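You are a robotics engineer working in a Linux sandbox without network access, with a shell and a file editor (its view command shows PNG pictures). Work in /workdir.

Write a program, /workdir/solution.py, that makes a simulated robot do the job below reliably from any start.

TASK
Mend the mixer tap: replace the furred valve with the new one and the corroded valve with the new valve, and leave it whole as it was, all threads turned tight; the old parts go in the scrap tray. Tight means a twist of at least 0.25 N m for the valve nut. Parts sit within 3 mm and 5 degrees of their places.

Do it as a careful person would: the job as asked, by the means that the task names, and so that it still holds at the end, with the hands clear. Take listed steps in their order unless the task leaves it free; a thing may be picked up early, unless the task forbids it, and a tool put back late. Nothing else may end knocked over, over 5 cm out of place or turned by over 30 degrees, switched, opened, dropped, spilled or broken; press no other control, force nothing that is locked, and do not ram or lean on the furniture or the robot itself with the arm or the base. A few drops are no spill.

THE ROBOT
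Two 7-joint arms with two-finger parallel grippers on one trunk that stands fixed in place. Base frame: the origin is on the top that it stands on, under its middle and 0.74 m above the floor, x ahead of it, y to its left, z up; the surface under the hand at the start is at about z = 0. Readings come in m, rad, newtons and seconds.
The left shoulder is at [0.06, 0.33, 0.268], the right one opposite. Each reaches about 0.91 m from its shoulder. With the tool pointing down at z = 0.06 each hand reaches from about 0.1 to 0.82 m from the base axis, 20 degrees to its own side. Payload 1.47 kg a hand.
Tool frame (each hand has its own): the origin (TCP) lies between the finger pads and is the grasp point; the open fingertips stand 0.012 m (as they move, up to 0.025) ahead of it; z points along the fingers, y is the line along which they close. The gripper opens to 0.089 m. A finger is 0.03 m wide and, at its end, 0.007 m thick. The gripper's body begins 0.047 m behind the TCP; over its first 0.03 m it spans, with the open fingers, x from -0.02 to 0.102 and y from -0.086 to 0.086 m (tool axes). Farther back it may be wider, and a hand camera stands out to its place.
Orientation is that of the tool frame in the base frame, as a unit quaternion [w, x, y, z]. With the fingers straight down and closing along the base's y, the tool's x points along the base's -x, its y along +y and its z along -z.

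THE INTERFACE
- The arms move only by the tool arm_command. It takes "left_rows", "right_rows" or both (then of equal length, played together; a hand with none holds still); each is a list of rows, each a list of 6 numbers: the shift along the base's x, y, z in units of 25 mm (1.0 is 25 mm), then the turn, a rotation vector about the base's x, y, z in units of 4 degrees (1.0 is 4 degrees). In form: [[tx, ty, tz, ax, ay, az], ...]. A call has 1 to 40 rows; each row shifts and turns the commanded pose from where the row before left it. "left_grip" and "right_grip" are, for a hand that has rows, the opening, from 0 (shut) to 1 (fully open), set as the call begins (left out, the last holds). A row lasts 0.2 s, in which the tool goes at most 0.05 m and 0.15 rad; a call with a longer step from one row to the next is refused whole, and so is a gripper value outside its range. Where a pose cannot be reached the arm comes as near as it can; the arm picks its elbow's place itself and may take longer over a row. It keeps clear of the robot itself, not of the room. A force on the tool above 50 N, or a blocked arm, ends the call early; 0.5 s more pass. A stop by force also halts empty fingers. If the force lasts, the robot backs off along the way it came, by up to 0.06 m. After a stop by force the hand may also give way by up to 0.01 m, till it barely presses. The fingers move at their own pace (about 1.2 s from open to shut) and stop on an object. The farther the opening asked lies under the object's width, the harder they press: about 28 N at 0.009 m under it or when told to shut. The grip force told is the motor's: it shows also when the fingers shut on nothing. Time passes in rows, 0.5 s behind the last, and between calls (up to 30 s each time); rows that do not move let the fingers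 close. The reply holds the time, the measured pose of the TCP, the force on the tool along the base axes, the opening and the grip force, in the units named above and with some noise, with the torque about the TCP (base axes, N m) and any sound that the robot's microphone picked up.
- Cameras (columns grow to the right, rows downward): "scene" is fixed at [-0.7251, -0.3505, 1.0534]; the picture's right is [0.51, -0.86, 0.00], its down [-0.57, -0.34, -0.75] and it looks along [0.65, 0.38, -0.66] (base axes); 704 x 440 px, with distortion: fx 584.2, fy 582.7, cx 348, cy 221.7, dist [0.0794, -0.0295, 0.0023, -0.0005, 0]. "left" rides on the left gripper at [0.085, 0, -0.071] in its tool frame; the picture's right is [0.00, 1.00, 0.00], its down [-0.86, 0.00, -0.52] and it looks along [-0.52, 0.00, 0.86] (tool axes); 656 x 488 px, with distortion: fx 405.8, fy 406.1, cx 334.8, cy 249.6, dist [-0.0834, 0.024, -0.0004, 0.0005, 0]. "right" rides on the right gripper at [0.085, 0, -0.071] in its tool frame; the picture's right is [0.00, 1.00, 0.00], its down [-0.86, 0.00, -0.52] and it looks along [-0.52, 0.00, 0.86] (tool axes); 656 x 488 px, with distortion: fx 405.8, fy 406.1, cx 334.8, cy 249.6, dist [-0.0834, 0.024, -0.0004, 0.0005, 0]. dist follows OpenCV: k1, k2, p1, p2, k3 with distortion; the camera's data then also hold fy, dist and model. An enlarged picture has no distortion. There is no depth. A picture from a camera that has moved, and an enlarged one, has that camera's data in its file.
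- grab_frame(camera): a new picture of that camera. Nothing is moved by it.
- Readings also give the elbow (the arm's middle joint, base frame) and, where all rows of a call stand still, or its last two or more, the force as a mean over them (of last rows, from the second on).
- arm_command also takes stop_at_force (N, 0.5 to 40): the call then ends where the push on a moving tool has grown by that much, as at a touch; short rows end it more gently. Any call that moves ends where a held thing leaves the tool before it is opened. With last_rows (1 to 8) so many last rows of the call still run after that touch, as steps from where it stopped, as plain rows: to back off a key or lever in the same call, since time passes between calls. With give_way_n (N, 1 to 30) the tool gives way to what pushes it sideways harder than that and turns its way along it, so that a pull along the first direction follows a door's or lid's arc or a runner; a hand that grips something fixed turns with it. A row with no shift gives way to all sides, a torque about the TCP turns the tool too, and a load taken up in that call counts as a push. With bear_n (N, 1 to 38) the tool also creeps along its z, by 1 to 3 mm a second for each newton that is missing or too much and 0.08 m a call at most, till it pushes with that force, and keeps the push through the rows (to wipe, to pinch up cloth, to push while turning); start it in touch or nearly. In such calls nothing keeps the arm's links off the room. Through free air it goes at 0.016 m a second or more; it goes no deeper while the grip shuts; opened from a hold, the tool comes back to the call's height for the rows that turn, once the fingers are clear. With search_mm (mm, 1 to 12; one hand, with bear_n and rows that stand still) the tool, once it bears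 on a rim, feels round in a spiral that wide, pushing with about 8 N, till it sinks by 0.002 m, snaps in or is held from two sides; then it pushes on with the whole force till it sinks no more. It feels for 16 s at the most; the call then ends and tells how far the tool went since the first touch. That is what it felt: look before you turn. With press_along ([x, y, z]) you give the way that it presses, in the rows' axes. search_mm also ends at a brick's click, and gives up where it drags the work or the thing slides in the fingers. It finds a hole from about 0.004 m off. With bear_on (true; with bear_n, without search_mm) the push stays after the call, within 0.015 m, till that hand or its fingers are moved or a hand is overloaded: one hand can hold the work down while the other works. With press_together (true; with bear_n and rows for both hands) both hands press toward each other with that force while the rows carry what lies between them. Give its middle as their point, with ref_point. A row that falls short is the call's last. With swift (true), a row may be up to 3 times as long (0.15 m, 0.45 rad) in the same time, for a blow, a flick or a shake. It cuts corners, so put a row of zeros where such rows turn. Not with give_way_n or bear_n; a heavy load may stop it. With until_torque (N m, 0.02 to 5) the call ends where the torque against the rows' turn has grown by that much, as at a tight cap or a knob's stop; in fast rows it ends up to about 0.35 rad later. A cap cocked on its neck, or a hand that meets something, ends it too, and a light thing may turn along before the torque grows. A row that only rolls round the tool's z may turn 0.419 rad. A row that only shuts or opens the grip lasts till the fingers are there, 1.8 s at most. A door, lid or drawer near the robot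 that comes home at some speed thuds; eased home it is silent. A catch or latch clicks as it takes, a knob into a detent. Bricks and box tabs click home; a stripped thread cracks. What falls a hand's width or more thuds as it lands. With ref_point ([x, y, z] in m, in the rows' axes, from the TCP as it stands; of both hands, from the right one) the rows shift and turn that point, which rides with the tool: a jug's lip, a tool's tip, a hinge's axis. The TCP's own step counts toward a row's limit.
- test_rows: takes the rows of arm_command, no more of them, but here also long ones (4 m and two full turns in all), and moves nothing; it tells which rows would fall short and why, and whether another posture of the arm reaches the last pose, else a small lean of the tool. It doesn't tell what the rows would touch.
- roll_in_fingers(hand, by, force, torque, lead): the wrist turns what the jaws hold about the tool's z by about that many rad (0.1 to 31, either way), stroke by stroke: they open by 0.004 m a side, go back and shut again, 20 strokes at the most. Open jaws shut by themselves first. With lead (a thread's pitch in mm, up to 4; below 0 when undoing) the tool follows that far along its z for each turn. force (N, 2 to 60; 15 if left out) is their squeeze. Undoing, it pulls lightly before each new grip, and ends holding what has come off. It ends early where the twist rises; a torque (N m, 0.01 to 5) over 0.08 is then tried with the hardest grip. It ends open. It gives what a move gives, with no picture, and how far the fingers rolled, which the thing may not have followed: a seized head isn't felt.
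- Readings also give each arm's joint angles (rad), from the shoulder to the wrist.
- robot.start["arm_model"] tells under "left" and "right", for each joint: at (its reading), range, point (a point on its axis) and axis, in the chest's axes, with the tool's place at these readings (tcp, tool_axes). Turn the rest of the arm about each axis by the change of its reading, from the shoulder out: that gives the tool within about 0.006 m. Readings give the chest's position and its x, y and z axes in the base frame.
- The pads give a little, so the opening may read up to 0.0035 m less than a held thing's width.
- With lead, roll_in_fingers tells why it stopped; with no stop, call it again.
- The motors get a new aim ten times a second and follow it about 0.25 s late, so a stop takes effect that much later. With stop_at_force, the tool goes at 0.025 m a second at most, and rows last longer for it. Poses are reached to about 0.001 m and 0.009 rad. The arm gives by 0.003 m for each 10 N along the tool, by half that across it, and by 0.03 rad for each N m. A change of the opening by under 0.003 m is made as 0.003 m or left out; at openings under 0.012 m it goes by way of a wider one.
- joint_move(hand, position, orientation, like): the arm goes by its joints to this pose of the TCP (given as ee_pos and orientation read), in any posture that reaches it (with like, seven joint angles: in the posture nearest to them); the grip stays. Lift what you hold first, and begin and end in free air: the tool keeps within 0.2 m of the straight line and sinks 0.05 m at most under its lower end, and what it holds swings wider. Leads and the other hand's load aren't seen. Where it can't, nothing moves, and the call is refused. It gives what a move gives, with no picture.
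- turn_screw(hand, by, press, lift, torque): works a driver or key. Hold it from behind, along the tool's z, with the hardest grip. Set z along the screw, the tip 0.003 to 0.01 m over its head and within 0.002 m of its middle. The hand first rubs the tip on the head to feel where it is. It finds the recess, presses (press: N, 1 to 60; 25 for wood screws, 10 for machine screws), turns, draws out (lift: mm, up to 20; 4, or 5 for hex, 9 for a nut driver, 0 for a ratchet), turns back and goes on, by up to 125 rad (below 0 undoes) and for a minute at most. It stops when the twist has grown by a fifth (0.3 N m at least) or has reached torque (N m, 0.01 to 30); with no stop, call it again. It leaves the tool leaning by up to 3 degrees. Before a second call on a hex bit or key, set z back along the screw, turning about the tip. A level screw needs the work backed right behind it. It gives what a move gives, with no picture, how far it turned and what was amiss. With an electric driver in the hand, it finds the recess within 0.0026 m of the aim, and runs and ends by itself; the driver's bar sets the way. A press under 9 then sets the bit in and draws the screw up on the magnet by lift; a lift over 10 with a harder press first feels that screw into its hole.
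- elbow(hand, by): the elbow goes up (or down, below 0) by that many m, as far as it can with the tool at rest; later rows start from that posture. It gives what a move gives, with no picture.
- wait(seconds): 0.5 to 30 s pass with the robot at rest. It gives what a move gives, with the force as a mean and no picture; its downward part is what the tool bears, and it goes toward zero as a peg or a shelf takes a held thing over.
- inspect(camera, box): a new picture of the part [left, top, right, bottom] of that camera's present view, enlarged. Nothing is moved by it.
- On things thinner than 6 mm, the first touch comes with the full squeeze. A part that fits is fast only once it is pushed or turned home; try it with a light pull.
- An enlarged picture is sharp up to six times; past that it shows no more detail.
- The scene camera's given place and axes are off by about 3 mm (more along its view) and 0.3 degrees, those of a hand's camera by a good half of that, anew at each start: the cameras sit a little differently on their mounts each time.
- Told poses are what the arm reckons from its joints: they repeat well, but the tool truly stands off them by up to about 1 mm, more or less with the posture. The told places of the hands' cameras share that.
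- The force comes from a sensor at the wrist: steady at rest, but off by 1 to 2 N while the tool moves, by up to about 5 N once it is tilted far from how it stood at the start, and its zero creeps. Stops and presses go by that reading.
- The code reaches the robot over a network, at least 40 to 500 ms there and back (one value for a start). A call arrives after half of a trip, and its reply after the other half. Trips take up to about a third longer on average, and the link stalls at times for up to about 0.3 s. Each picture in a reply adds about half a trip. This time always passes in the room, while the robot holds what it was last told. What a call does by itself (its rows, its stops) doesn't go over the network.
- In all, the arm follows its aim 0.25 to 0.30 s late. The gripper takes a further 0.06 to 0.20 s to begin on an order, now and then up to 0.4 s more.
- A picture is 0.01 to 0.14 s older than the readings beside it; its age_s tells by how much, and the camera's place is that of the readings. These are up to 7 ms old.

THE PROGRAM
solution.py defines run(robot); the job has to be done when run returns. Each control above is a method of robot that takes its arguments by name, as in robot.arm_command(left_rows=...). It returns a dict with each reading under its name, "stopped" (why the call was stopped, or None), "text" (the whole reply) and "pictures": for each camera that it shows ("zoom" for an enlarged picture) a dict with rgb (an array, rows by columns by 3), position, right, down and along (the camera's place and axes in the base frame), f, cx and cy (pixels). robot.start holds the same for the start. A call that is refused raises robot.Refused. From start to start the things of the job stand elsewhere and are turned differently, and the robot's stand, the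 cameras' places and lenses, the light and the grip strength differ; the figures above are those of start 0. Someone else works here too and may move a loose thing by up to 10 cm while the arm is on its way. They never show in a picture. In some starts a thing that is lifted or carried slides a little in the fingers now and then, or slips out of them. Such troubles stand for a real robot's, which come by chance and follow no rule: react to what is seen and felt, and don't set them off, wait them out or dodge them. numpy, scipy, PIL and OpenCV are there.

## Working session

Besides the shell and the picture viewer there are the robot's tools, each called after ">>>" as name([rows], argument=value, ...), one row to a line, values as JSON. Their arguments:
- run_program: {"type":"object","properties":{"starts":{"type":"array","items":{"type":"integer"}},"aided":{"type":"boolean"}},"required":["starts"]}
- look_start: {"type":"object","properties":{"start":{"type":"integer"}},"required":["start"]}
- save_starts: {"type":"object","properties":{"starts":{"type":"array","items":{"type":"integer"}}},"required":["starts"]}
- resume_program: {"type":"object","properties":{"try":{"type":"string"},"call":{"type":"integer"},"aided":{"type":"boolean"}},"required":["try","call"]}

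Start 0 reads:
t: 0.0
left_ee_pos: [0.3768, 0.4087, 0.3822]
left_orientation: [0.0, 0.0, 1.0, 0.0]
left_force: [0.0, 0.0, 0.1]
left_wrist_torque: [0.0, 0.0, 0.0]
left_opening: 0.0889
left_grasp_force: 0.0
left_joint angles: [-0.922, -0.574, 0.463, 2.053, 0.244, 1.613, 2.627]
left_elbow: [0.0058, 0.221, 0.5401]
right_ee_pos: [0.3148, 0.0612, 0.4402]
right_orientation: [0.0, 0.001, 1.0, 0.0]
right_force: [0.0, -0.1, 0.2]
right_wrist_torque: [0.01, 0.0, 0.0]
right_opening: 0.0889
right_grasp_force: 0.2
right_joint angles: [0.894, 0.038, 0.103, 1.381, -0.003, 1.721, -2.143]
right_elbow: [0.0961, -0.277, 0.5592]
chest position: [-0.0002, -0.0, 0.268]
chest axes: [[1.0, 0.0, 0.0], [0.0, 1.0, 0.0], [0.0, 0.0, 1.0]]
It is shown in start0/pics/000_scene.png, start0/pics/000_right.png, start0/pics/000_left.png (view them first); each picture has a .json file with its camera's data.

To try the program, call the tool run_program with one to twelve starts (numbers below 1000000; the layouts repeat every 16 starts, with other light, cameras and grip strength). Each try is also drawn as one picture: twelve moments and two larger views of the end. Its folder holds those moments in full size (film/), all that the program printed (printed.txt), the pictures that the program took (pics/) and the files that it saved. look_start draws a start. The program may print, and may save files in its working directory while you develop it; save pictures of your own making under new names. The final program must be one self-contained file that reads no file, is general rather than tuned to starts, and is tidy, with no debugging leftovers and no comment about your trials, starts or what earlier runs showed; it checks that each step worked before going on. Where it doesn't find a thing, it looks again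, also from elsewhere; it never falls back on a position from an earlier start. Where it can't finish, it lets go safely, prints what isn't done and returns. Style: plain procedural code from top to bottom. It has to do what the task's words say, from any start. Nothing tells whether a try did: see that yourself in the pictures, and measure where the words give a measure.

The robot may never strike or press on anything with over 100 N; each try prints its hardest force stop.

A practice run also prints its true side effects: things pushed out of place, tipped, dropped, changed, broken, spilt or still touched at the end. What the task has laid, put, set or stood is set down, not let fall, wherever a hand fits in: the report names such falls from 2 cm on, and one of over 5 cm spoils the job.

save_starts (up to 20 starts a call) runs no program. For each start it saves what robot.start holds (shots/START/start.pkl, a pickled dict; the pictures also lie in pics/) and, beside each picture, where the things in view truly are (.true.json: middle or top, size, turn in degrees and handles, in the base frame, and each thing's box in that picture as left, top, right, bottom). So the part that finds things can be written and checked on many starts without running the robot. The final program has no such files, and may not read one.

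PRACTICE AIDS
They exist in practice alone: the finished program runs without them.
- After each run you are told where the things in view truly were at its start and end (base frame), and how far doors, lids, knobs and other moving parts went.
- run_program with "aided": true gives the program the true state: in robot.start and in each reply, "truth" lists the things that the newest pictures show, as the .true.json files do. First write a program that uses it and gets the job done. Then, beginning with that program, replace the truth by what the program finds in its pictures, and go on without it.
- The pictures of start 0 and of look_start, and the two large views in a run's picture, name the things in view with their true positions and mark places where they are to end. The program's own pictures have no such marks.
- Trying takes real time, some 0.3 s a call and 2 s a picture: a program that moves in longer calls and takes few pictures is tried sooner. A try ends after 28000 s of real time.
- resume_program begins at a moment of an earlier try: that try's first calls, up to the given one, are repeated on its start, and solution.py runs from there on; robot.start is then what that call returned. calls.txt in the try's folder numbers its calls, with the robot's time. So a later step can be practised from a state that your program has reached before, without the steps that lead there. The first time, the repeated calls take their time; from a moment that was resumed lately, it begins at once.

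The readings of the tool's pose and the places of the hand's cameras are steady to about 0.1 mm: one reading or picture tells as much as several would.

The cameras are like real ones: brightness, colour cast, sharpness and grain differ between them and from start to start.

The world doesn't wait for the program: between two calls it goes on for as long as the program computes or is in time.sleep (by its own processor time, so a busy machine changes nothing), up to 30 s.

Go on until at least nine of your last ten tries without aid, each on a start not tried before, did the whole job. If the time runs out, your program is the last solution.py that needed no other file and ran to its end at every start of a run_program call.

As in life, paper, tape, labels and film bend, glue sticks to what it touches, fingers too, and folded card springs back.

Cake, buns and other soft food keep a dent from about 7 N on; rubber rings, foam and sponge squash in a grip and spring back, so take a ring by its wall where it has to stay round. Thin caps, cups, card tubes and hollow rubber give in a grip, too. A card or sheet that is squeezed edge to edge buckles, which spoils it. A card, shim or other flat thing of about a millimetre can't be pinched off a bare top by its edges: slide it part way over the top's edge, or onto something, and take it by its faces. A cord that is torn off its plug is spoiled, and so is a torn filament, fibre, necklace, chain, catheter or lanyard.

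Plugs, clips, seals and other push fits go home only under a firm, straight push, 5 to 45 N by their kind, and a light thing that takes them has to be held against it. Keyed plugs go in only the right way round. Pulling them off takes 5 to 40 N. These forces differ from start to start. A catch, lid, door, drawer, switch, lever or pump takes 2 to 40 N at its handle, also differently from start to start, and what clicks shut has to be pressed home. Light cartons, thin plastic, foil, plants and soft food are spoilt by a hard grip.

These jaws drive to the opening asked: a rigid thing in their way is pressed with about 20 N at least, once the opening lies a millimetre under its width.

```bash
cd /workdir; ls -laR . | head -50; cat start0/pics/*.json; nproc; free -g; python3 -c "import cv2, scipy, numpy; print(cv2.__version__, scipy.__version__, numpy.__version__)"
```

```text
.:
total 16
drwxr-xr-x  4 agent agent 4096 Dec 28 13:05 .
drwxr-xr-x 22 root  root  4096 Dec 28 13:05 ..
drwxr-xr-x  2 agent agent 4096 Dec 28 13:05 pics
drwxr-xr-x  3 agent agent 4096 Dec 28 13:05 start0

./pics:
total 8
drwxr-xr-x 2 agent agent 4096 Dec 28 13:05 .
drwxr-xr-x 4 agent agent 4096 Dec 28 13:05 ..

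./start0:
total 12
drwxr-xr-x 3 agent agent 4096 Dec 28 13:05 .
drwxr-xr-x 4 agent agent 4096 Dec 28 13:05 ..
drwxr-xr-x 2 agent agent 4096 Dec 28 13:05 pics

./start0/pics:
total 1236
drwxr-xr-x 2 agent agent   4096 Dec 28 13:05 .
drwxr-xr-x 3 agent agent   4096 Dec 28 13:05 ..
-rw-r--r-- 1 agent agent    274 Jan  1  1970 000_left.json
-rw-r--r-- 1 agent agent 357842 Jan  1  1970 000_left.png
-rw-r--r-- 1 agent agent    274 Jan  1  1970 000_right.json
-rw-r--r-- 1 agent agent 463948 Jan  1  1970 000_right.png
-rw-r--r-- 1 agent agent    278 Jan  1  1970 000_scene.json
-rw-r--r-- 1 agent agent 415555 Jan  1  1970 000_scene.png
{"position": [0.292, 0.4091, 0.4537], "right": [-0.0009, 1.0, -0.0009], "down": [0.8562, 0.0013, 0.5166], "along": [0.5166, -0.0004, -0.8562], "f": 405.8, "cx": 334.8, "cy": 249.6, "fy": 406.1, "dist": [-0.0834, 0.024, -0.0004, 0.0005, 0], "model": "radial", "age_s": 0.023}{"position": [0.2291, 0.061, 0.5106], "right": [0.0009, 1.0, -0.0006], "down": [0.8558, -0.0005, 0.5174], "along": [0.5174, -0.0009, -0.8558], "f": 405.8, "cx": 334.8, "cy": 249.6, "fy": 406.1, "dist": [-0.0834, 0.024, -0.0004, 0.0005, 0], "model": "radial", "age_s": 0.041}{"position": [-0.7251, -0.3505, 1.0534], "right": [0.5112, -0.8594, 0.0], "down": [-0.567, -0.3373, -0.7515], "along": [0.6459, 0.3842, -0.6597], "f": 584.2, "cx": 348.0, "cy": 221.7, "fy": 582.7, "dist": [0.0794, -0.0295, 0.0023, -0.0005, 0], "model": "radial", "age_s": 0.116}2
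               total        used        free      shared  buff/cache   available
Mem:               3           0           3           0           0           3
Swap:              0           0           0
4.12.0 1.16.1 2.3.5
```

View /workdir/start0/pics/000_scene.png

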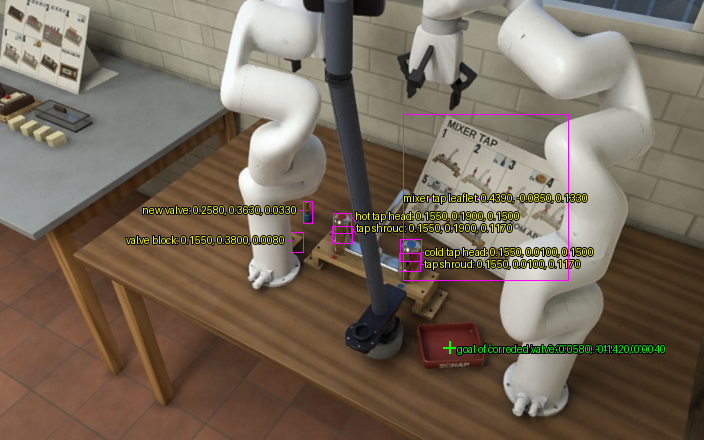

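View /workdir/start0/pics/000_right.png

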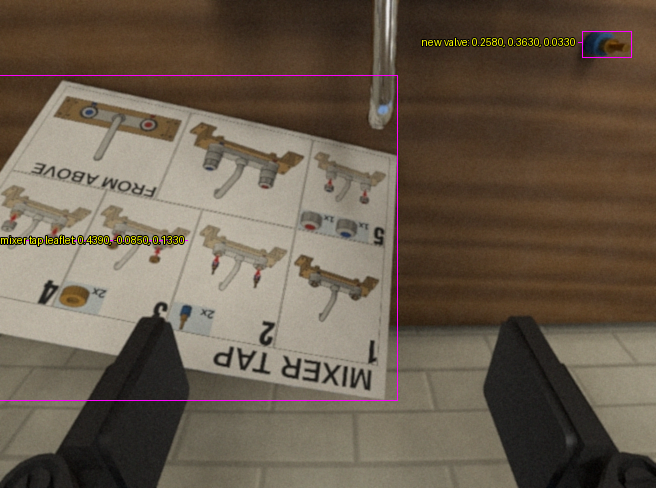

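View /workdir/start0/pics/000_left.png

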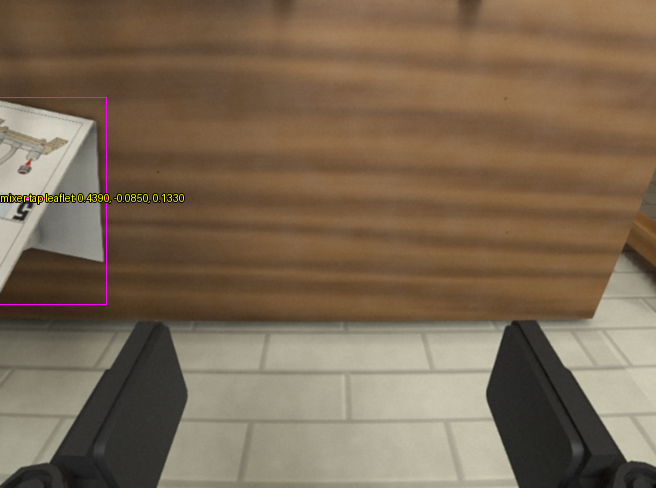

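>>> save_starts(starts=[0,1,2,3,4,5,6,7,8,9,10,11,12,13,14,15])

```text
shots/0: start.pkl, pics/000_scene.true.json, pics/000_right.true.json, pics/000_left.true.json
shots/1: start.pkl, pics/000_scene.true.json, pics/000_right.true.json, pics/000_left.true.json
shots/2: start.pkl, pics/000_scene.true.json, pics/000_right.true.json, pics/000_left.true.json
shots/3: start.pkl, pics/000_scene.true.json, pics/000_right.true.json, pics/000_left.true.json
shots/4: start.pkl, pics/000_scene.true.json, pics/000_right.true.json, pics/000_left.true.json
shots/5: start.pkl, pics/000_scene.true.json, pics/000_right.true.json, pics/000_left.true.json
shots/6: start.pkl, pics/000_scene.true.json, pics/000_right.true.json, pics/000_left.true.json
shots/7: start.pkl, pics/000_scene.true.json, pics/000_right.true.json, pics/000_left.true.json
shots/8: start.pkl, pics/000_scene.true.json, pics/000_right.true.json, pics/000_left.true.json
shots/9: start.pkl, pics/000_scene.true.json, pics/000_right.true.json, pics/000_left.true.json
shots/10: start.pkl, pics/000_scene.true.json, pics/000_right.true.json, pics/000_left.true.json
shots/11: start.pkl, pics/000_scene.true.json, pics/000_right.true.json, pics/000_left.true.json
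shots/12: start.pkl, pics/000_scene.true.json, pics/000_right.true.json, pics/000_left.true.json
shots/13: start.pkl, pics/000_scene.true.json, pics/000_right.true.json, pics/000_left.true.json
shots/14: start.pkl, pics/000_scene.true.json, pics/000_right.true.json, pics/000_left.true.json
shots/15: start.pkl, pics/000_scene.true.json, pics/000_right.true.json, pics/000_left.true.json
```

```bash
cd /workdir; ls shots/0 shots/0/pics; cat shots/0/pics/000_scene.true.json; echo; python3 -c "
import pickle
d=pickle.load(open('shots/0/start.pkl','rb'))
for k,v in d.items():
    if k=='pictures':
        for c,p in v.items(): print(c,{a:(b if a!='rgb' else b.shape) for a,b in p.items()})
    else: print(k,v)
"
```

```text
shots/0:
pics
start.pkl

shots/0/pics:
000_left.json
000_left.png
000_left.true.json
000_right.json
000_right.png
000_right.true.json
000_scene.json
000_scene.png
000_scene.true.json
{"time_s": 0.0, "things": [{"name": "new valve", "centre": [0.258, 0.363, 0.033], "size": [0.024, 0.024, 0.066], "yaw": -178.0, "tilt": 0, "foot_top_z": [0.0, 0.066], "box": [303, 201, 312, 223]}, {"name": "tap shroud", "centre": [0.155, 0.19, 0.117], "size": [0.047, 0.047, 0.03], "yaw": -90.0, "tilt": 0, "foot_top_z": [0.102, 0.133], "box": [332, 226, 352, 243]}, {"name": "tap shroud", "centre": [0.155, 0.01, 0.117], "size": [0.047, 0.047, 0.03], "yaw": -90.0, "tilt": 0, "foot_top_z": [0.102, 0.133], "box": [399, 253, 420, 271]}, {"name": "hot tap head", "centre": [0.155, 0.19, 0.15], "size": [0.042, 0.042, 0.033], "yaw": -90.0, "tilt": 0, "foot_top_z": [0.134, 0.166], "box": [333, 213, 351, 233]}, {"name": "cold tap head", "centre": [0.155, 0.01, 0.15], "size": [0.042, 0.042, 0.033], "yaw": -90.0, "tilt": 0, "foot_top_z": [0.134, 0.166], "box": [400, 239, 421, 261]}, {"name":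 "tap scrap", "top": [0.058, -0.142, 0.004], "size": [0.124, 0.094], "yaw": -56.0}, {"name": "mixer tap leaflet", "centre": [0.439, -0.085, 0.133], "size": [0.42, 0.193, 0.265], "yaw": -104.0, "tilt": 0, "foot_top_z": [0.0, 0.265], "box": [403, 114, 568, 280]}, {"name": "valve block", "centre": [0.155, 0.38, 0.008], "size": [0.11, 0.05, 0.016], "yaw": -90.0, "tilt": 0, "foot_top_z": [0.0, 0.016], "box": [291, 232, 303, 252]}]}
stopped None
text t: 0.0
left_ee_pos: [0.3768, 0.4087, 0.3822]
left_orientation: [0.0, 0.0, 1.0, 0.0]
left_force: [0.0, 0.0, 0.1]
left_wrist_torque: [0.0, 0.0, 0.0]
left_opening: 0.0889
left_grasp_force: 0.0
left_joint angles: [-0.922, -0.574, 0.463, 2.053, 0.244, 1.613, 2.627]
left_elbow: [0.0058, 0.221, 0.5401]
right_ee_pos: [0.3148, 0.0612, 0.4402]
right_orientation: [0.0, 0.001, 1.0, 0.0]
right_force: [0.0, -0.1, 0.2]
right_wrist_torque: [0.01, 0.0, 0.0]
right_opening: 0.0889
right_grasp_force: 0.2
right_joint angles: [0.894, 0.038, 0.103, 1.381, -0.003, 1.721, -2.143]
right_elbow: [0.0961, -0.277, 0.5592]
chest position: [-0.0002, -0.0, 0.268]
chest axes: [[1.0, 0.0, 0.0], [0.0, 1.0, 0.0], [0.0, 0.0, 1.0]]
t 0.0
left_ee_pos [0.3768, 0.4087, 0.3822]
left_orientation [0.0, 0.0, 1.0, 0.0]
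left_force [0.0, 0.0, 0.1]
left_wrist_torque [0.0, 0.0, 0.0]
left_opening 0.0889
left_grasp_force 0.0
left_joint angles [-0.922, -0.574, 0.463, 2.053, 0.244, 1.613, 2.627]
left_elbow [0.0058, 0.221, 0.5401]
right_ee_pos [0.3148, 0.0612, 0.4402]
right_orientation [0.0, 0.001, 1.0, 0.0]
right_force [0.0, -0.1, 0.2]
right_wrist_torque [0.01, 0.0, 0.0]
right_opening 0.0889
right_grasp_force 0.2
right_joint angles [0.894, 0.038, 0.103, 1.381, -0.003, 1.721, -2.143]
right_elbow [0.0961, -0.277, 0.5592]
chest position [-0.0002, -0.0, 0.268]
chest axes [[1.0, 0.0, 0.0], [0.0, 1.0, 0.0], [0.0, 0.0, 1.0]]
scene {'position': array([-0.7251, -0.3505,  1.0534]), 'right': array([ 0.5112, -0.8594,  0.    ]), 'down': array([-0.567 , -0.3373, -0.7515]), 'along': array([ 0.6459,  0.3842, -0.6597]), 'f': 584.2, 'cx': 348.0, 'cy': 221.7, 'fy': 582.7, 'dist': array([ 0.0794, -0.0295,  0.0023, -0.0005,  0.    ]), 'model': 'radial', 'age_s': 0.116, 'rgb': (440, 704, 3)}
right {'position': array([0.2291, 0.061 , 0.5106]), 'right': array([ 9.e-04,  1.e+00, -6.e-04]), 'down': array([ 8.558e-01, -5.000e-04,  5.174e-01]), 'along': array([ 0.5174, -0.0009, -0.8558]), 'f': 405.8, 'cx': 334.8, 'cy': 249.6, 'fy': 406.1, 'dist': array([-0.0834,  0.024 , -0.0004,  0.0005,  0.    ]), 'model': 'radial', 'age_s': 0.041, 'rgb': (488, 656, 3)}
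left {'position': array([0.292 , 0.4091, 0.4537]), 'right': array([-9.e-04,  1.e+00, -9.e-04]), 'down': array([0.8562, 0.0013, 0.5166]), 'along': array([ 5.166e-01, -4.000e-04, -8.562e-01]), 'f': 405.8, 'cx': 334.8, 'cy': 249.6, 'fy': 406.1, 'dist': array([-0.0834,  0.024 , -0.0004,  0.0005,  0.    ]), 'model': 'radial', 'age_s': 0.023, 'rgb': (488, 656, 3)}
arm_model {'left': {'at': [-0.92171, -0.57386, 0.46234, 2.05198, 0.24435, 1.61303, 2.62655], 'range': [[-3.05433, 3.05433], [-2.02458, 2.05949], [-3.05433, 3.05433], [-0.05236, 3.15905], [-3.05433, 3.05433], [-1.65806, 3.10669], [-3.05433, 3.05433]], 'point': [[0.06, 0.33, 0.0], [0.06, 0.33, 0.0], [-0.0361, 0.2033, 0.2461], [0.0064, 0.2206, 0.2716], [0.3107, 0.3711, 0.3611], [0.3107, 0.3711, 0.3611], [0.3768, 0.4086, 0.2641]], 'axis': [[0.0, 0.0, -1.0], [-0.7966, 0.6045, 0.0], [0.3281, 0.4324, -0.8398], [-0.4865, 0.8395, 0.2422], [-0.8696, -0.4919, -0.0419], [-0.4923, 0.8704, 0.0005], [0.0004, -0.0003, 1.0]], 'slides': [False, False, False, False, False, False, False], 'tcp': [0.3768, 0.4086, 0.1143], 'tool_axes': [[-1.0, 0.0003, 0.0004], [0.0003, 1.0, 0.0003], [-0.0004, 0.0003, -1.0]]}, 'right': {'at': [0.89361, 0.03927, 0.10385, 1.38021, -0.00419, 1.72159, -2.14309], 'range': [[-3.05433, 3.05433], [-2.02458, 2.05949], [-3.05433, 3.05433], [-0.05236, 3.15905], [-3.05433, 3.05433], [-1.65806, 3.10669], [-3.05433, 3.05433]], 'point': [[0.06, -0.33, 0.0], [0.06, -0.33, 0.0], [0.0672, -0.321, 0.2928], [0.0957, -0.277, 0.2908], [0.2734, -0.0027, 0.4191], [0.2734, -0.0027, 0.4191], [0.3148, 0.0612, 0.3221]], 'axis': [[0.0, 0.0, 1.0], [-0.7793, 0.6266, 0.0], [0.0246, 0.0306, 0.9992], [-0.84, 0.5426, 0.0041], [0.5369, 0.83, 0.151], [-0.8397, 0.5431, -0.0001], [0.0005, 0.0006, -1.0]], 'slides': [False, False, False, False, False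, False, False], 'tcp': [0.3148, 0.0613, 0.1724], 'tool_axes': [[-1.0, 0.0018, -0.0005], [0.0018, 1.0, 0.0006], [0.0005, 0.0006, -1.0]]}}
```

```bash
cd /workdir; python3 -c "
import json,pickle
for s in range(16):
    d=pickle.load(open(f'shots/{s}/start.pkl','rb'))
    print('== start',s, d['left_ee_pos'], d['right_ee_pos'], d['pictures']['scene']['position'], d['pictures']['scene']['f'], d.get('chest position'))
    seen={}
    for c in ['scene','left','right']:
        t=json.load(open(f'shots/{s}/pics/000_{c}.true.json'))
        for o in (t if isinstance(t,list) else t.get('things',t)):
            print('   ',c,o)
" | cut -c1-250 | head -150
```

```text
== start 0 [0.3768, 0.4087, 0.3822] [0.3148, 0.0612, 0.4402] [-0.7251 -0.3505  1.0534] 584.2 [-0.0002, -0.0, 0.268]
    scene {'name': 'new valve', 'centre': [0.258, 0.363, 0.033], 'size': [0.024, 0.024, 0.066], 'yaw': -178.0, 'tilt': 0, 'foot_top_z': [0.0, 0.066], 'box': [303, 201, 312, 223]}
    scene {'name': 'tap shroud', 'centre': [0.155, 0.19, 0.117], 'size': [0.047, 0.047, 0.03], 'yaw': -90.0, 'tilt': 0, 'foot_top_z': [0.102, 0.133], 'box': [332, 226, 352, 243]}
    scene {'name': 'tap shroud', 'centre': [0.155, 0.01, 0.117], 'size': [0.047, 0.047, 0.03], 'yaw': -90.0, 'tilt': 0, 'foot_top_z': [0.102, 0.133], 'box': [399, 253, 420, 271]}
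    scene {'name': 'hot tap head', 'centre': [0.155, 0.19, 0.15], 'size': [0.042, 0.042, 0.033], 'yaw': -90.0, 'tilt': 0, 'foot_top_z': [0.134, 0.166], 'box': [333, 213, 351, 233]}
    scene {'name': 'cold tap head', 'centre': [0.155, 0.01, 0.15], 'size': [0.042, 0.042, 0.033], 'yaw': -90.0, 'tilt': 0, 'foot_top_z': [0.134, 0.166], 'box': [400, 239, 421, 261]}
    scene {'name': 'tap scrap', 'top': [0.058, -0.142, 0.004], 'size': [0.124, 0.094], 'yaw': -56.0}
    scene {'name': 'mixer tap leaflet', 'centre': [0.439, -0.085, 0.133], 'size': [0.42, 0.193, 0.265], 'yaw': -104.0, 'tilt': 0, 'foot_top_z': [0.0, 0.265], 'box': [403, 114, 568, 280]}
    scene {'name': 'valve block', 'centre': [0.155, 0.38, 0.008], 'size': [0.11, 0.05, 0.016], 'yaw': -90.0, 'tilt': 0, 'foot_top_z': [0.0, 0.016], 'box': [291, 232, 303, 252]}
    left {'name': 'new valve', 'centre': [0.258, 0.363, 0.033], 'size': [0.024, 0.024, 0.066], 'yaw': -178.0, 'tilt': 0, 'foot_top_z': [0.0, 0.066]}
    left {'name': 'tap shroud', 'centre': [0.155, 0.19, 0.117], 'size': [0.047, 0.047, 0.03], 'yaw': -90.0, 'tilt': 0, 'foot_top_z': [0.102, 0.133]}
    left {'name': 'tap shroud', 'centre': [0.155, 0.01, 0.117], 'size': [0.047, 0.047, 0.03], 'yaw': -90.0, 'tilt': 0, 'foot_top_z': [0.102, 0.133]}
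    left {'name': 'hot tap head', 'centre': [0.155, 0.19, 0.15], 'size': [0.042, 0.042, 0.033], 'yaw': -90.0, 'tilt': 0, 'foot_top_z': [0.134, 0.166]}
    left {'name': 'cold tap head', 'centre': [0.155, 0.01, 0.15], 'size': [0.042, 0.042, 0.033], 'yaw': -90.0, 'tilt': 0, 'foot_top_z': [0.134, 0.166]}
    left {'name': 'tap scrap', 'top': [0.058, -0.142, 0.004], 'size': [0.124, 0.094], 'yaw': -56.0}
    left {'name': 'mixer tap leaflet', 'centre': [0.439, -0.085, 0.133], 'size': [0.42, 0.193, 0.265], 'yaw': -104.0, 'tilt': 0, 'foot_top_z': [0.0, 0.265], 'box': [-5, 97, 106, 304]}
    left {'name': 'valve block', 'centre': [0.155, 0.38, 0.008], 'size': [0.11, 0.05, 0.016], 'yaw': -90.0, 'tilt': 0, 'foot_top_z': [0.0, 0.016]}
    right {'name': 'new valve', 'centre': [0.258, 0.363, 0.033], 'size': [0.024, 0.024, 0.066], 'yaw': -178.0, 'tilt': 0, 'foot_top_z': [0.0, 0.066], 'box': [582, 31, 631, 57]}
    right {'name': 'tap shroud', 'centre': [0.155, 0.19, 0.117], 'size': [0.047, 0.047, 0.03], 'yaw': -90.0, 'tilt': 0, 'foot_top_z': [0.102, 0.133]}
    right {'name': 'tap shroud', 'centre': [0.155, 0.01, 0.117], 'size': [0.047, 0.047, 0.03], 'yaw': -90.0, 'tilt': 0, 'foot_top_z': [0.102, 0.133]}
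    right {'name': 'hot tap head', 'centre': [0.155, 0.19, 0.15], 'size': [0.042, 0.042, 0.033], 'yaw': -90.0, 'tilt': 0, 'foot_top_z': [0.134, 0.166]}
    right {'name': 'cold tap head', 'centre': [0.155, 0.01, 0.15], 'size': [0.042, 0.042, 0.033], 'yaw': -90.0, 'tilt': 0, 'foot_top_z': [0.134, 0.166]}
    right {'name': 'tap scrap', 'top': [0.058, -0.142, 0.004], 'size': [0.124, 0.094], 'yaw': -56.0}
    right {'name': 'mixer tap leaflet', 'centre': [0.439, -0.085, 0.133], 'size': [0.42, 0.193, 0.265], 'yaw': -104.0, 'tilt': 0, 'foot_top_z': [0.0, 0.265], 'box': [-4, 75, 397, 400]}
    right {'name': 'valve block', 'centre': [0.155, 0.38, 0.008], 'size': [0.11, 0.05, 0.016], 'yaw': -90.0, 'tilt': 0, 'foot_top_z': [0.0, 0.016]}
== start 1 [0.3194, -0.0249, 0.3842] [0.1863, -0.7101, 0.4457] [-0.3015  0.5363  0.468 ] 584.2 [-0.0001, -0.0001, 0.268]
    scene {'name': 'new valve', 'centre': [0.21, 0.177, 0.033], 'size': [0.024, 0.024, 0.066], 'yaw': -136.0, 'tilt': 0, 'foot_top_z': [0.0, 0.066]}
    scene {'name': 'tap shroud', 'centre': [0.205, -0.11, 0.117], 'size': [0.047, 0.047, 0.03], 'yaw': -90.0, 'tilt': 0, 'foot_top_z': [0.102, 0.133], 'box': [274, 315, 306, 341]}
    scene {'name': 'new valve', 'centre': [0.27, -0.134, 0.033], 'size': [0.024, 0.024, 0.066], 'yaw': -26.0, 'tilt': 0, 'foot_top_z': [0.0, 0.066], 'box': [265, 340, 270, 353]}
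    scene {'name': 'tap shroud', 'centre': [0.205, -0.29, 0.117], 'size': [0.047, 0.047, 0.03], 'yaw': -90.0, 'tilt': 0, 'foot_top_z': [0.102, 0.133], 'box': [340, 281, 366, 303]}
    scene {'name': 'hot tap head', 'centre': [0.205, -0.11, 0.15], 'size': [0.042, 0.042, 0.033], 'yaw': -90.0, 'tilt': 0, 'foot_top_z': [0.134, 0.166], 'box': [276, 291, 305, 320]}
    scene {'name': 'cold tap head', 'centre': [0.205, -0.29, 0.15], 'size': [0.042, 0.042, 0.033], 'yaw': -90.0, 'tilt': 0, 'foot_top_z': [0.134, 0.166], 'box': [341, 262, 366, 285]}
    scene {'name': 'tap scrap', 'top': [0.272, -0.543, 0.004], 'size': [0.124, 0.094], 'yaw': -95.0}
    scene {'name': 'valve block', 'centre': [0.205, 0.08, 0.008], 'size': [0.11, 0.05, 0.016], 'yaw': -90.0, 'tilt': 0, 'foot_top_z': [0.0, 0.016], 'box': [182, 424, 242, 447]}
    left {'name': 'new valve', 'centre': [0.21, 0.177, 0.033], 'size': [0.024, 0.024, 0.066], 'yaw': -136.0, 'tilt': 0, 'foot_top_z': [0.0, 0.066], 'box': [530, -6, 560, 1]}
    left {'name': 'tap shroud', 'centre': [0.205, -0.11, 0.117], 'size': [0.047, 0.047, 0.03], 'yaw': -90.0, 'tilt': 0, 'foot_top_z': [0.102, 0.133], 'box': [200, -9, 247, 6]}
    left {'name': 'new valve', 'centre': [0.27, -0.134, 0.033], 'size': [0.024, 0.024, 0.066], 'yaw': -26.0, 'tilt': 0, 'foot_top_z': [0.0, 0.066], 'box': [208, 39, 241, 68]}
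    left {'name': 'tap shroud', 'centre': [0.205, -0.29, 0.117], 'size': [0.047, 0.047, 0.03], 'yaw': -90.0, 'tilt': 0, 'foot_top_z': [0.102, 0.133], 'box': [-1, -1, 19, 15]}
    left {'name': 'hot tap head', 'centre': [0.205, -0.11, 0.15], 'size': [0.042, 0.042, 0.033], 'yaw': -90.0, 'tilt': 0, 'foot_top_z': [0.134, 0.166], 'box': [183, -9, 230, 1]}
    left {'name': 'cold tap head', 'centre': [0.205, -0.29, 0.15], 'size': [0.042, 0.042, 0.033], 'yaw': -90.0, 'tilt': 0, 'foot_top_z': [0.134, 0.166]}
    left {'name': 'tap scrap', 'top': [0.272, -0.543, 0.004], 'size': [0.124, 0.094], 'yaw': -95.0}
    left {'name': 'valve block', 'centre': [0.205, 0.08, 0.008], 'size': [0.11, 0.05, 0.016], 'yaw': -90.0, 'tilt': 0, 'foot_top_z': [0.0, 0.016], 'box': [385, -10, 504, 9]}
    right {'name': 'new valve', 'centre': [0.21, 0.177, 0.033], 'size': [0.024, 0.024, 0.066], 'yaw': -136.0, 'tilt': 0, 'foot_top_z': [0.0, 0.066]}
    right {'name': 'tap shroud', 'centre': [0.205, -0.11, 0.117], 'size': [0.047, 0.047, 0.03], 'yaw': -90.0, 'tilt': 0, 'foot_top_z': [0.102, 0.133]}
    right {'name': 'new valve', 'centre': [0.27, -0.134, 0.033], 'size': [0.024, 0.024, 0.066], 'yaw': -26.0, 'tilt': 0, 'foot_top_z': [0.0, 0.066]}
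    right {'name': 'tap shroud', 'centre': [0.205, -0.29, 0.117], 'size': [0.047, 0.047, 0.03], 'yaw': -90.0, 'tilt': 0, 'foot_top_z': [0.102, 0.133]}
    right {'name': 'hot tap head', 'centre': [0.205, -0.11, 0.15], 'size': [0.042, 0.042, 0.033], 'yaw': -90.0, 'tilt': 0, 'foot_top_z': [0.134, 0.166]}
    right {'name': 'cold tap head', 'centre': [0.205, -0.29, 0.15], 'size': [0.042, 0.042, 0.033], 'yaw': -90.0, 'tilt': 0, 'foot_top_z': [0.134, 0.166]}
    right {'name': 'tap scrap', 'top': [0.272, -0.543, 0.004], 'size': [0.124, 0.094], 'yaw': -95.0}
    right {'name': 'valve block', 'centre': [0.205, 0.08, 0.008], 'size': [0.11, 0.05, 0.016], 'yaw': -90.0, 'tilt': 0, 'foot_top_z': [0.0, 0.016]}
== start 2 [0.3844, 0.0743, 0.3546] [0.3276, -0.2144, 0.4481] [ 0.6898 -0.4313  1.1603] 524.5 [-0.0, -0.0001, 0.2679]
    scene {'name': 'new valve', 'centre': [0.46, -0.163, 0.033], 'size': [0.024, 0.024, 0.066], 'yaw': 24.0, 'tilt': 0, 'foot_top_z': [0.0, 0.066], 'box': [294, 238, 306, 253]}
    scene {'name': 'tap shroud', 'centre': [0.41, -0.095, 0.117], 'size': [0.047, 0.047, 0.03], 'yaw': 0.0, 'tilt': 0, 'foot_top_z': [0.102, 0.133], 'box': [277, 188, 300, 208]}
    scene {'name': 'new valve', 'centre': [0.123, 0.024, 0.033], 'size': [0.024, 0.024, 0.066], 'yaw': -13.0, 'tilt': 0, 'foot_top_z': [0.0, 0.066], 'box': [198, 115, 212, 134]}
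    scene {'name': 'tap shroud', 'centre': [0.59, -0.095, 0.117], 'size': [0.047, 0.047, 0.03], 'yaw': 0.0, 'tilt': 0, 'foot_top_z': [0.102, 0.133], 'box': [355, 222, 378, 239]}
    scene {'name': 'hot tap head', 'centre': [0.41, -0.095, 0.15], 'size': [0.042, 0.042, 0.033], 'yaw': 0.0, 'tilt': 0, 'foot_top_z': [0.134, 0.166], 'box': [276, 178, 297, 202]}
    scene {'name': 'cold tap head', 'centre': [0.59, -0.095, 0.15], 'size': [0.042, 0.042, 0.033], 'yaw': 0.0, 'tilt': 0, 'foot_top_z': [0.134, 0.166], 'box': [356, 210, 378, 234]}
    scene {'name': 'tap scrap', 'top': [0.835, -0.122, 0.004], 'size': [0.124, 0.094], 'yaw': 37.0}
    scene {'name': 'valve block', 'centre': [0.22, -0.095, 0.008], 'size': [0.11, 0.05, 0.016], 'yaw': 0.0, 'tilt': 0, 'foot_top_z': [0.0, 0.016], 'box': [194, 165, 247, 203]}
    left {'name': 'new valve', 'centre': [0.46, -0.163, 0.033], 'size': [0.024, 0.024, 0.066], 'yaw': 24.0, 'tilt': 0, 'foot_top_z': [0.0, 0.066]}
    left {'name': 'tap shroud', 'centre': [0.41, -0.095, 0.117], 'size': [0.047, 0.047, 0.03], 'yaw': 0.0, 'tilt': 0, 'foot_top_z': [0.102, 0.133], 'box': [96, 134, 162, 199]}
    left {'name': 'new valve', 'centre': [0.123, 0.024, 0.033], 'size': [0.024, 0.024, 0.066], 'yaw': -13.0, 'tilt': 0, 'foot_top_z': [0.0, 0.066]}
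    left {'name': 'tap shroud', 'centre': [0.59, -0.095, 0.117], 'size': [0.047, 0.047, 0.03], 'yaw': 0.0, 'tilt': 0, 'foot_top_z': [0.102, 0.133], 'box': [156, 308, 200, 353]}
    left {'name': 'hot tap head', 'centre': [0.41, -0.095, 0.15], 'size': [0.042, 0.042, 0.033], 'yaw': 0.0, 'tilt': 0, 'foot_top_z': [0.134, 0.166], 'box': [72, 150, 145, 215]}
    left {'name': 'cold tap head', 'centre': [0.59, -0.095, 0.15], 'size': [0.042, 0.042, 0.033], 'yaw': 0.0, 'tilt': 0, 'foot_top_z': [0.134, 0.166], 'box': [174, 333, 189, 366]}
    left {'name': 'tap scrap', 'top': [0.835, -0.122, 0.004], 'size': [0.124, 0.094], 'yaw': 37.0}
    left {'name': 'valve block', 'centre': [0.22, -0.095, 0.008], 'size': [0.11, 0.05, 0.016], 'yaw': 0.0, 'tilt': 0, 'foot_top_z': [0.0, 0.016]}
    right {'name': 'new valve', 'centre': [0.46, -0.163, 0.033], 'size': [0.024, 0.024, 0.066], 'yaw': 24.0, 'tilt': 0, 'foot_top_z': [0.0, 0.066], 'box': [365, 183, 384, 214]}
    right {'name': 'tap shroud', 'centre': [0.41, -0.095, 0.117], 'size': [0.047, 0.047, 0.03], 'yaw': 0.0, 'tilt': 0, 'foot_top_z': [0.102, 0.133], 'box': [423, 164, 473, 209]}
    right {'name': 'new valve', 'centre': [0.123, 0.024, 0.033], 'size': [0.024, 0.024, 0.066], 'yaw': -13.0, 'tilt': 0, 'foot_top_z': [0.0, 0.066]}
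    right {'name': 'tap shroud', 'centre': [0.59, -0.095, 0.117], 'size': [0.047, 0.047, 0.03], 'yaw': 0.0, 'tilt': 0, 'foot_top_z': [0.102, 0.133], 'box': [408, 299, 448, 333]}
    right {'name': 'hot tap head', 'centre': [0.41, -0.095, 0.15], 'size': [0.042, 0.042, 0.033], 'yaw': 0.0, 'tilt': 0, 'foot_top_z': [0.134, 0.166], 'box': [432, 178, 480, 225]}
    right {'name': 'cold tap head', 'centre': [0.59, -0.095, 0.15], 'size': [0.042, 0.042, 0.033], 'yaw': 0.0, 'tilt': 0, 'foot_top_z': [0.134, 0.166], 'box': [414, 316, 453, 355]}
    right {'name': 'tap scrap', 'top': [0.835, -0.122, 0.004], 'size': [0.124, 0.094], 'yaw': 37.0}
    right {'name': 'valve block', 'centre': [0.22, -0.095, 0.008], 'size': [0.11, 0.05, 0.016], 'yaw': 0.0, 'tilt': 0, 'foot_top_z': [0.0, 0.016], 'box': [417, -9, 473, 46]}
== start 3 [0.375, 0.1164, 0.3779] [0.3415, -0.1916, 0.4281] [-0.3491  0.4644  1.2679] 584.2 [0.0001, -0.0002, 0.2679]
    scene {'name': 'new valve', 'centre': [0.479, 0.264, 0.033], 'size': [0.024, 0.024, 0.066], 'yaw': -43.0, 'tilt': 0, 'foot_top_z': [0.0, 0.066], 'box': [213, 269, 224, 282]}
    scene {'name': 'tap shroud', 'centre': [0.255, 0.04, 0.117], 'size': [0.047, 0.047, 0.03], 'yaw': -90.0, 'tilt': 0, 'foot_top_z': [0.102, 0.133], 'box': [332, 264, 353, 281]}
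    scene {'name': 'new valve', 'centre': [0.181, 0.001, 0.033], 'size': [0.024, 0.024, 0.066], 'yaw': -31.0, 'tilt': 0, 'foot_top_z': [0.0, 0.066], 'box': [368, 292, 379, 311]}
    scene {'name': 'tap shroud', 'centre': [0.255, -0.14, 0.117], 'size': [0.047, 0.047, 0.03], 'yaw': -90.0, 'tilt': 0, 'foot_top_z': [0.102, 0.133], 'box': [392, 227, 412, 244]}
    scene {'name': 'hot tap head', 'centre': [0.255, 0.04, 0.15], 'size': [0.042, 0.042, 0.033], 'yaw': -90.0, 'tilt': 0, 'foot_top_z': [0.134, 0.166], 'box': [333, 251, 351, 273]}
    scene {'name': 'cold tap head', 'centre': [0.255, -0.14, 0.15], 'size': [0.042, 0.042, 0.033], 'yaw': -90.0, 'tilt': 0, 'foot_top_z': [0.134, 0.166], 'box': [394, 215, 412, 235]}
    scene {'name': 'tap scrap', 'top': [0.312, -0.349, 0.004], 'size': [0.124, 0.094], 'yaw': -73.0}
    scene {'name': 'valve block', 'centre': [0.255, 0.23, 0.008], 'size': [0.11, 0.05, 0.016], 'yaw': -90.0, 'tilt': 0, 'foot_top_z': [0.0, 0.016], 'box': [288, 313, 303, 339]}
    scene {'name': 'scrap tray', 'centre': [0.312, -0.349, 0.014], 'size': [0.13, 0.1, 0.028], 'yaw': -73.0, 'tilt': 0, 'foot_top_z': [0.0, 0.028], 'box': [418, 181, 472, 230]}
    left {'name': 'new valve', 'centre': [0.479, 0.264, 0.033], 'size': [0.024, 0.024, 0.066], 'yaw': -43.0, 'tilt': 0, 'foot_top_z': [0.0, 0.066], 'box': [448, 183, 477, 220]}
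    left {'name': 'tap shroud', 'centre': [0.255, 0.04, 0.117], 'size': [0.047, 0.047, 0.03], 'yaw': -90.0, 'tilt': 0, 'foot_top_z': [0.102, 0.133], 'box': [207, -9, 248, -2]}
    left {'name': 'new valve', 'centre': [0.181, 0.001, 0.033], 'size': [0.024, 0.024, 0.066], 'yaw': -31.0, 'tilt': 0, 'foot_top_z': [0.0, 0.066]}
    left {'name': 'tap shroud', 'centre': [0.255, -0.14, 0.117], 'size': [0.047, 0.047, 0.03], 'yaw': -90.0, 'tilt': 0, 'foot_top_z': [0.102, 0.133], 'box': [-1, -1, 15, 6]}
    left {'name': 'hot tap head', 'centre': [0.255, 0.04, 0.15], 'size': [0.042, 0.042, 0.033], 'yaw': -90.0, 'tilt': 0, 'foot_top_z': [0.134, 0.166]}
    left {'name': 'cold tap head', 'centre': [0.255, -0.14, 0.15], 'size': [0.042, 0.042, 0.033], 'yaw': -90.0, 'tilt': 0, 'foot_top_z': [0.134, 0.166]}
    left {'name': 'tap scrap', 'top': [0.312, -0.349, 0.004], 'size': [0.124, 0.094], 'yaw': -73.0}
    left {'name': 'valve block', 'centre': [0.255, 0.23, 0.008], 'size': [0.11, 0.05, 0.016], 'yaw': -90.0, 'tilt': 0, 'foot_top_z': [0.0, 0.016], 'box': [395, -10, 515, 4]}
    left {'name': 'scrap tray', 'centre': [0.312, -0.349, 0.014], 'size': [0.13, 0.1, 0.028], 'yaw': -73.0, 'tilt': 0, 'foot_top_z': [0.0, 0.028]}
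    right {'name': 'new valve', 'centre': [0.479, 0.264, 0.033], 'size': [0.024, 0.024, 0.066], 'yaw': -43.0, 'tilt': 0, 'foot_top_z': [0.0, 0.066], 'box': [653, 191, 676, 216]}
    right {'name': 'tap shroud', 'centre': [0.255, 0.04, 0.117], 'size': [0.047, 0.047, 0.03], 'yaw': -90.0, 'tilt': 0, 'foot_top_z': [0.102, 0.133], 'box': [570, -5, 614, 43]}
    right {'name': 'new valve', 'centre': [0.181, 0.001, 0.033], 'size': [0.024, 0.024, 0.066], 'yaw': -31.0, 'tilt': 0, 'foot_top_z': [0.0, 0.066]}
    right {'name': 'tap shroud', 'centre': [0.255, -0.14, 0.117], 'size': [0.047, 0.047, 0.03], 'yaw': -90.0, 'tilt': 0, 'foot_top_z': [0.102, 0.133], 'box': [366, -10, 405, 38]}
    right {'name': 'hot tap head', 'centre': [0.255, 0.04, 0.15], 'size': [0.042, 0.042, 0.033], 'yaw': -90.0, 'tilt': 0, 'foot_top_z': [0.134, 0.166], 'box': [592, -4, 671, 43]}
    right {'name': 'cold tap head', 'centre': [0.255, -0.14, 0.15], 'size': [0.042, 0.042, 0.033], 'yaw': -90.0, 'tilt': 0, 'foot_top_z': [0.134, 0.166], 'box': [372, -10, 433, 36]}
    right {'name': 'tap scrap', 'top': [0.312, -0.349, 0.004], 'size': [0.124, 0.094], 'yaw': -73.0}
    right {'name': 'valve block', 'centre': [0.255, 0.23, 0.008], 'size': [0.11, 0.05, 0.016], 'yaw': -90.0, 'tilt': 0, 'foot_top_z': [0.0, 0.016], 'box': [654, -2, 672, 40]}
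    right {'name': 'scrap tray', 'centre': [0.312, -0.349, 0.014], 'size': [0.13, 0.1, 0.028], 'yaw': -73.0, 'tilt': 0, 'foot_top_z': [0.0, 0.028], 'box': [115, -1, 263, 128]}
== start 4 [0.3865, 0.2544, 0.3517] [0.3826, -0.0845, 0.4416] [-0.0973  0.088   1.0709] 457.4 [-0.0, -0.0, 0.2681]
    scene {'name': 'new valve', 'centre': [0.372, 0.209, 0.033], 'size': [0.024, 0.024, 0.066], 'yaw': 41.0, 'tilt': 0, 'foot_top_z': [0.0, 0.066], 'box': [247, 186, 259, 202]}
    scene {'name': 'tap shroud', 'centre': [0.255, 0.14, 0.117], 'size': [0.047, 0.047, 0.03], 'yaw': -90.0, 'tilt': 0, 'foot_top_z': [0.102, 0.133], 'box': [273, 211, 296, 231]}
    scene {'name': 'new valve', 'centre': [0.15, 0.153, 0.033], 'size': [0.024, 0.024, 0.066], 'yaw': -176.0, 'tilt': 0, 'foot_top_z': [0.0, 0.066], 'box': [288, 269, 299, 281]}
    scene {'name': 'tap shroud', 'centre': [0.255, -0.04, 0.117], 'size': [0.047, 0.047, 0.03], 'yaw': -90.0, 'tilt': 0, 'foot_top_z': [0.102, 0.133], 'box': [353, 196, 374, 212]}
    scene {'name': 'hot tap head', 'centre': [0.255, 0.14, 0.15], 'size': [0.042, 0.042, 0.033], 'yaw': -90.0, 'tilt': 0, 'foot_top_z': [0.134, 0.166], 'box': [272, 203, 294, 226]}
    scene {'name': 'cold tap head', 'centre': [0.255, -0.04, 0.15], 'size': [0.042, 0.042, 0.033], 'yaw': -90.0, 'tilt': 0, 'foot_top_z': [0.134, 0.166], 'box': [354, 185, 374, 207]}
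    scene {'name': 'tap scrap', 'top': [0.228, -0.24, 0.004], 'size': [0.124, 0.094], 'yaw': -121.0}
    scene {'name': 'valve block', 'centre': [0.255, 0.33, 0.008], 'size': [0.11, 0.05, 0.016], 'yaw': -90.0, 'tilt': 0, 'foot_top_z': [0.0, 0.016], 'box': [186, 236, 237, 268]}
    scene {'name': 'mixer tap leaflet', 'centre': [0.565, -0.228, 0.133], 'size': [0.42, 0.193, 0.265], 'yaw': -93.0, 'tilt': 0, 'foot_top_z': [0.0, 0.265], 'box': [313, -1, 500, 140]}
    left {'name': 'new valve', 'centre': [0.372, 0.209, 0.033], 'size': [0.024, 0.024, 0.066], 'yaw': 41.0, 'tilt': 0, 'foot_top_z': [0.0, 0.066], 'box': [273, 75, 301, 106]}
    left {'name': 'tap shroud', 'centre': [0.255, 0.14, 0.117], 'size': [0.047, 0.047, 0.03], 'yaw': -90.0, 'tilt': 0, 'foot_top_z': [0.102, 0.133]}
    left {'name': 'new valve', 'centre': [0.15, 0.153, 0.033], 'size': [0.024, 0.024, 0.066], 'yaw': -176.0, 'tilt': 0, 'foot_top_z': [0.0, 0.066]}
    left {'name': 'tap shroud', 'centre': [0.255, -0.04, 0.117], 'size': [0.047, 0.047, 0.03], 'yaw': -90.0, 'tilt': 0, 'foot_top_z': [0.102, 0.133]}
    left {'name': 'hot tap head', 'centre': [0.255, 0.14, 0.15], 'size': [0.042, 0.042, 0.033], 'yaw': -90.0, 'tilt': 0, 'foot_top_z': [0.134, 0.166]}
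    left {'name': 'cold tap head', 'centre': [0.255, -0.04, 0.15], 'size': [0.042, 0.042, 0.033], 'yaw': -90.0, 'tilt': 0, 'foot_top_z': [0.134, 0.166]}
    left {'name': 'tap scrap', 'top': [0.228, -0.24, 0.004], 'size': [0.124, 0.094], 'yaw': -121.0}
    left {'name': 'valve block', 'centre': [0.255, 0.33, 0.008], 'size': [0.11, 0.05, 0.016], 'yaw': -90.0, 'tilt': 0, 'foot_top_z': [0.0, 0.016]}
    left {'name': 'mixer tap leaflet', 'centre': [0.565, -0.228, 0.133], 'size': [0.42, 0.193, 0.265], 'yaw': -93.0, 'tilt': 0, 'foot_top_z': [0.0, 0.265], 'box': [-5, 187, 138, 479]}
    right {'name': 'new valve', 'centre': [0.372, 0.209, 0.033], 'size': [0.024, 0.024, 0.066], 'yaw': 41.0, 'tilt': 0, 'foot_top_z': [0.0, 0.066], 'box': [564, 74, 607, 99]}
    right {'name': 'tap shroud', 'centre': [0.255, 0.14, 0.117], 'size': [0.047, 0.047, 0.03], 'yaw': -90.0, 'tilt': 0, 'foot_top_z': [0.102, 0.133]}
    right {'name': 'new valve', 'centre': [0.15, 0.153, 0.033], 'size': [0.024, 0.024, 0.066], 'yaw': -176.0, 'tilt': 0, 'foot_top_z': [0.0, 0.066]}
    right {'name': 'tap shroud', 'centre': [0.255, -0.04, 0.117], 'size': [0.047, 0.047, 0.03], 'yaw': -90.0, 'tilt': 0, 'foot_top_z': [0.102, 0.133]}
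    right {'name': 'hot tap head', 'centre': [0.255, 0.14, 0.15], 'size': [0.042, 0.042, 0.033], 'yaw': -90.0, 'tilt': 0, 'foot_top_z': [0.134, 0.166]}
    right {'name': 'cold tap head', 'centre': [0.255, -0.04, 0.15], 'size': [0.042, 0.042, 0.033], 'yaw': -90.0, 'tilt': 0, 'foot_top_z': [0.134, 0.166]}
    right {'name': 'tap scrap', 'top': [0.228, -0.24, 0.004], 'size': [0.124, 0.094], 'yaw': -121.0}
    right {'name': 'valve block', 'centre': [0.255, 0.33, 0.008], 'size': [0.11, 0.05, 0.016], 'yaw': -90.0, 'tilt': 0, 'foot_top_z': [0.0, 0.016], 'box': [652, -2, 671, 2]}
    right {'name': 'mixer tap leaflet', 'centre': [0.565, -0.228, 0.133], 'size': [0.42, 0.193, 0.265], 'yaw': -93.0, 'tilt': 0, 'foot_top_z': [0.0, 0.265], 'box': [-5, 151, 400, 414]}
== start 5 [0.3906, 0.0282, 0.3304] [0.3546, -0.2969, 0.3814] [ 0.4218 -0.6559  1.4516] 584.2 [-0.0001, 0.0001, 0.2679]
    scene {'name': 'new valve', 'centre': [0.14, -0.198, 0.033], 'size': [0.024, 0.024, 0.066], 'yaw': 170.0, 'tilt': 0, 'foot_top_z': [0.0, 0.066], 'box': [195, 292, 208, 305]}
    scene {'name': 'tap shroud', 'centre': [0.41, -0.095, 0.117], 'size': [0.047, 0.047, 0.03], 'yaw': 0.0, 'tilt': 0, 'foot_top_z': [0.102, 0.133], 'box': [288, 219, 307, 235]}
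    scene {'name': 'new valve', 'centre': [0.492, -0.224, 0.033], 'size': [0.024, 0.024, 0.066], 'yaw': 19.0, 'tilt': 0, 'foot_top_z': [0.0, 0.066], 'box': [337, 271, 346, 285]}
    scene {'name': 'tap shroud', 'centre': [0.59, -0.095, 0.117], 'size': [0.047, 0.047, 0.03], 'yaw': 0.0, 'tilt': 0, 'foot_top_z': [0.102, 0.133], 'box': [359, 206, 378, 221]}
    scene {'name': 'hot tap head', 'centre': [0.41, -0.095, 0.15], 'size': [0.042, 0.042, 0.033], 'yaw': 0.0, 'tilt': 0, 'foot_top_z': [0.134, 0.166], 'box': [287, 210, 306, 231]}
    scene {'name': 'cold tap head', 'centre': [0.59, -0.095, 0.15], 'size': [0.042, 0.042, 0.033], 'yaw': 0.0, 'tilt': 0, 'foot_top_z': [0.134, 0.166], 'box': [360, 195, 378, 215]}
    scene {'name': 'tap scrap', 'top': [0.843, -0.049, 0.004], 'size': [0.124, 0.094], 'yaw': -12.0}
    scene {'name': 'valve block', 'centre': [0.22, -0.095, 0.008], 'size': [0.11, 0.05, 0.016], 'yaw': 0.0, 'tilt': 0, 'foot_top_z': [0.0, 0.016]}
    left {'name': 'new valve', 'centre': [0.14, -0.198, 0.033], 'size': [0.024, 0.024, 0.066], 'yaw': 170.0, 'tilt': 0, 'foot_top_z': [0.0, 0.066]}
    left {'name': 'tap shroud', 'centre': [0.41, -0.095, 0.117], 'size': [0.047, 0.047, 0.03], 'yaw': 0.0, 'tilt': 0, 'foot_top_z': [0.102, 0.133], 'box': [135, 135, 206, 205]}
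    left {'name': 'new valve', 'centre': [0.492, -0.224, 0.033], 'size': [0.024, 0.024, 0.066], 'yaw': 19.0, 'tilt': 0, 'foot_top_z': [0.0, 0.066], 'box': [72, 198, 118, 239]}
    left {'name': 'tap shroud', 'centre': [0.59, -0.095, 0.117], 'size': [0.047, 0.047, 0.03], 'yaw': 0.0, 'tilt': 0, 'foot_top_z': [0.102, 0.133], 'box': [180, 321, 236, 367]}
    left {'name': 'hot tap head', 'centre': [0.41, -0.095, 0.15], 'size': [0.042, 0.042, 0.033], 'yaw': 0.0, 'tilt': 0, 'foot_top_z': [0.134, 0.166], 'box': [113, 152, 191, 223]}
    left {'name': 'cold tap head', 'centre': [0.59, -0.095, 0.15], 'size': [0.042, 0.042, 0.033], 'yaw': 0.0, 'tilt': 0, 'foot_top_z': [0.134, 0.166], 'box': [177, 346, 227, 399]}
    left {'name': 'tap scrap', 'top': [0.843, -0.049, 0.004], 'size': [0.124, 0.094], 'yaw': -12.0}
    left {'name': 'valve block', 'centre': [0.22, -0.095, 0.008], 'size': [0.11, 0.05, 0.016], 'yaw': 0.0, 'tilt': 0, 'foot_top_z': [0.0, 0.016]}
    right {'name': 'new valve', 'centre': [0.14, -0.198, 0.033], 'size': [0.024, 0.024, 0.066], 'yaw': 170.0, 'tilt': 0, 'foot_top_z': [0.0, 0.066]}
    right {'name': 'tap shroud', 'centre': [0.41, -0.095, 0.117], 'size': [0.047, 0.047, 0.03], 'yaw': 0.0, 'tilt': 0, 'foot_top_z': [0.102, 0.133], 'box': [523, 164, 583, 221]}Traceback (most recent call last):
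  File "<string>", line 10, in <module>
    print('   ',c,o)
    ~~~~~^^^^^^^^^^^
BrokenPipeError: [Errno 32] Broken pipe
```

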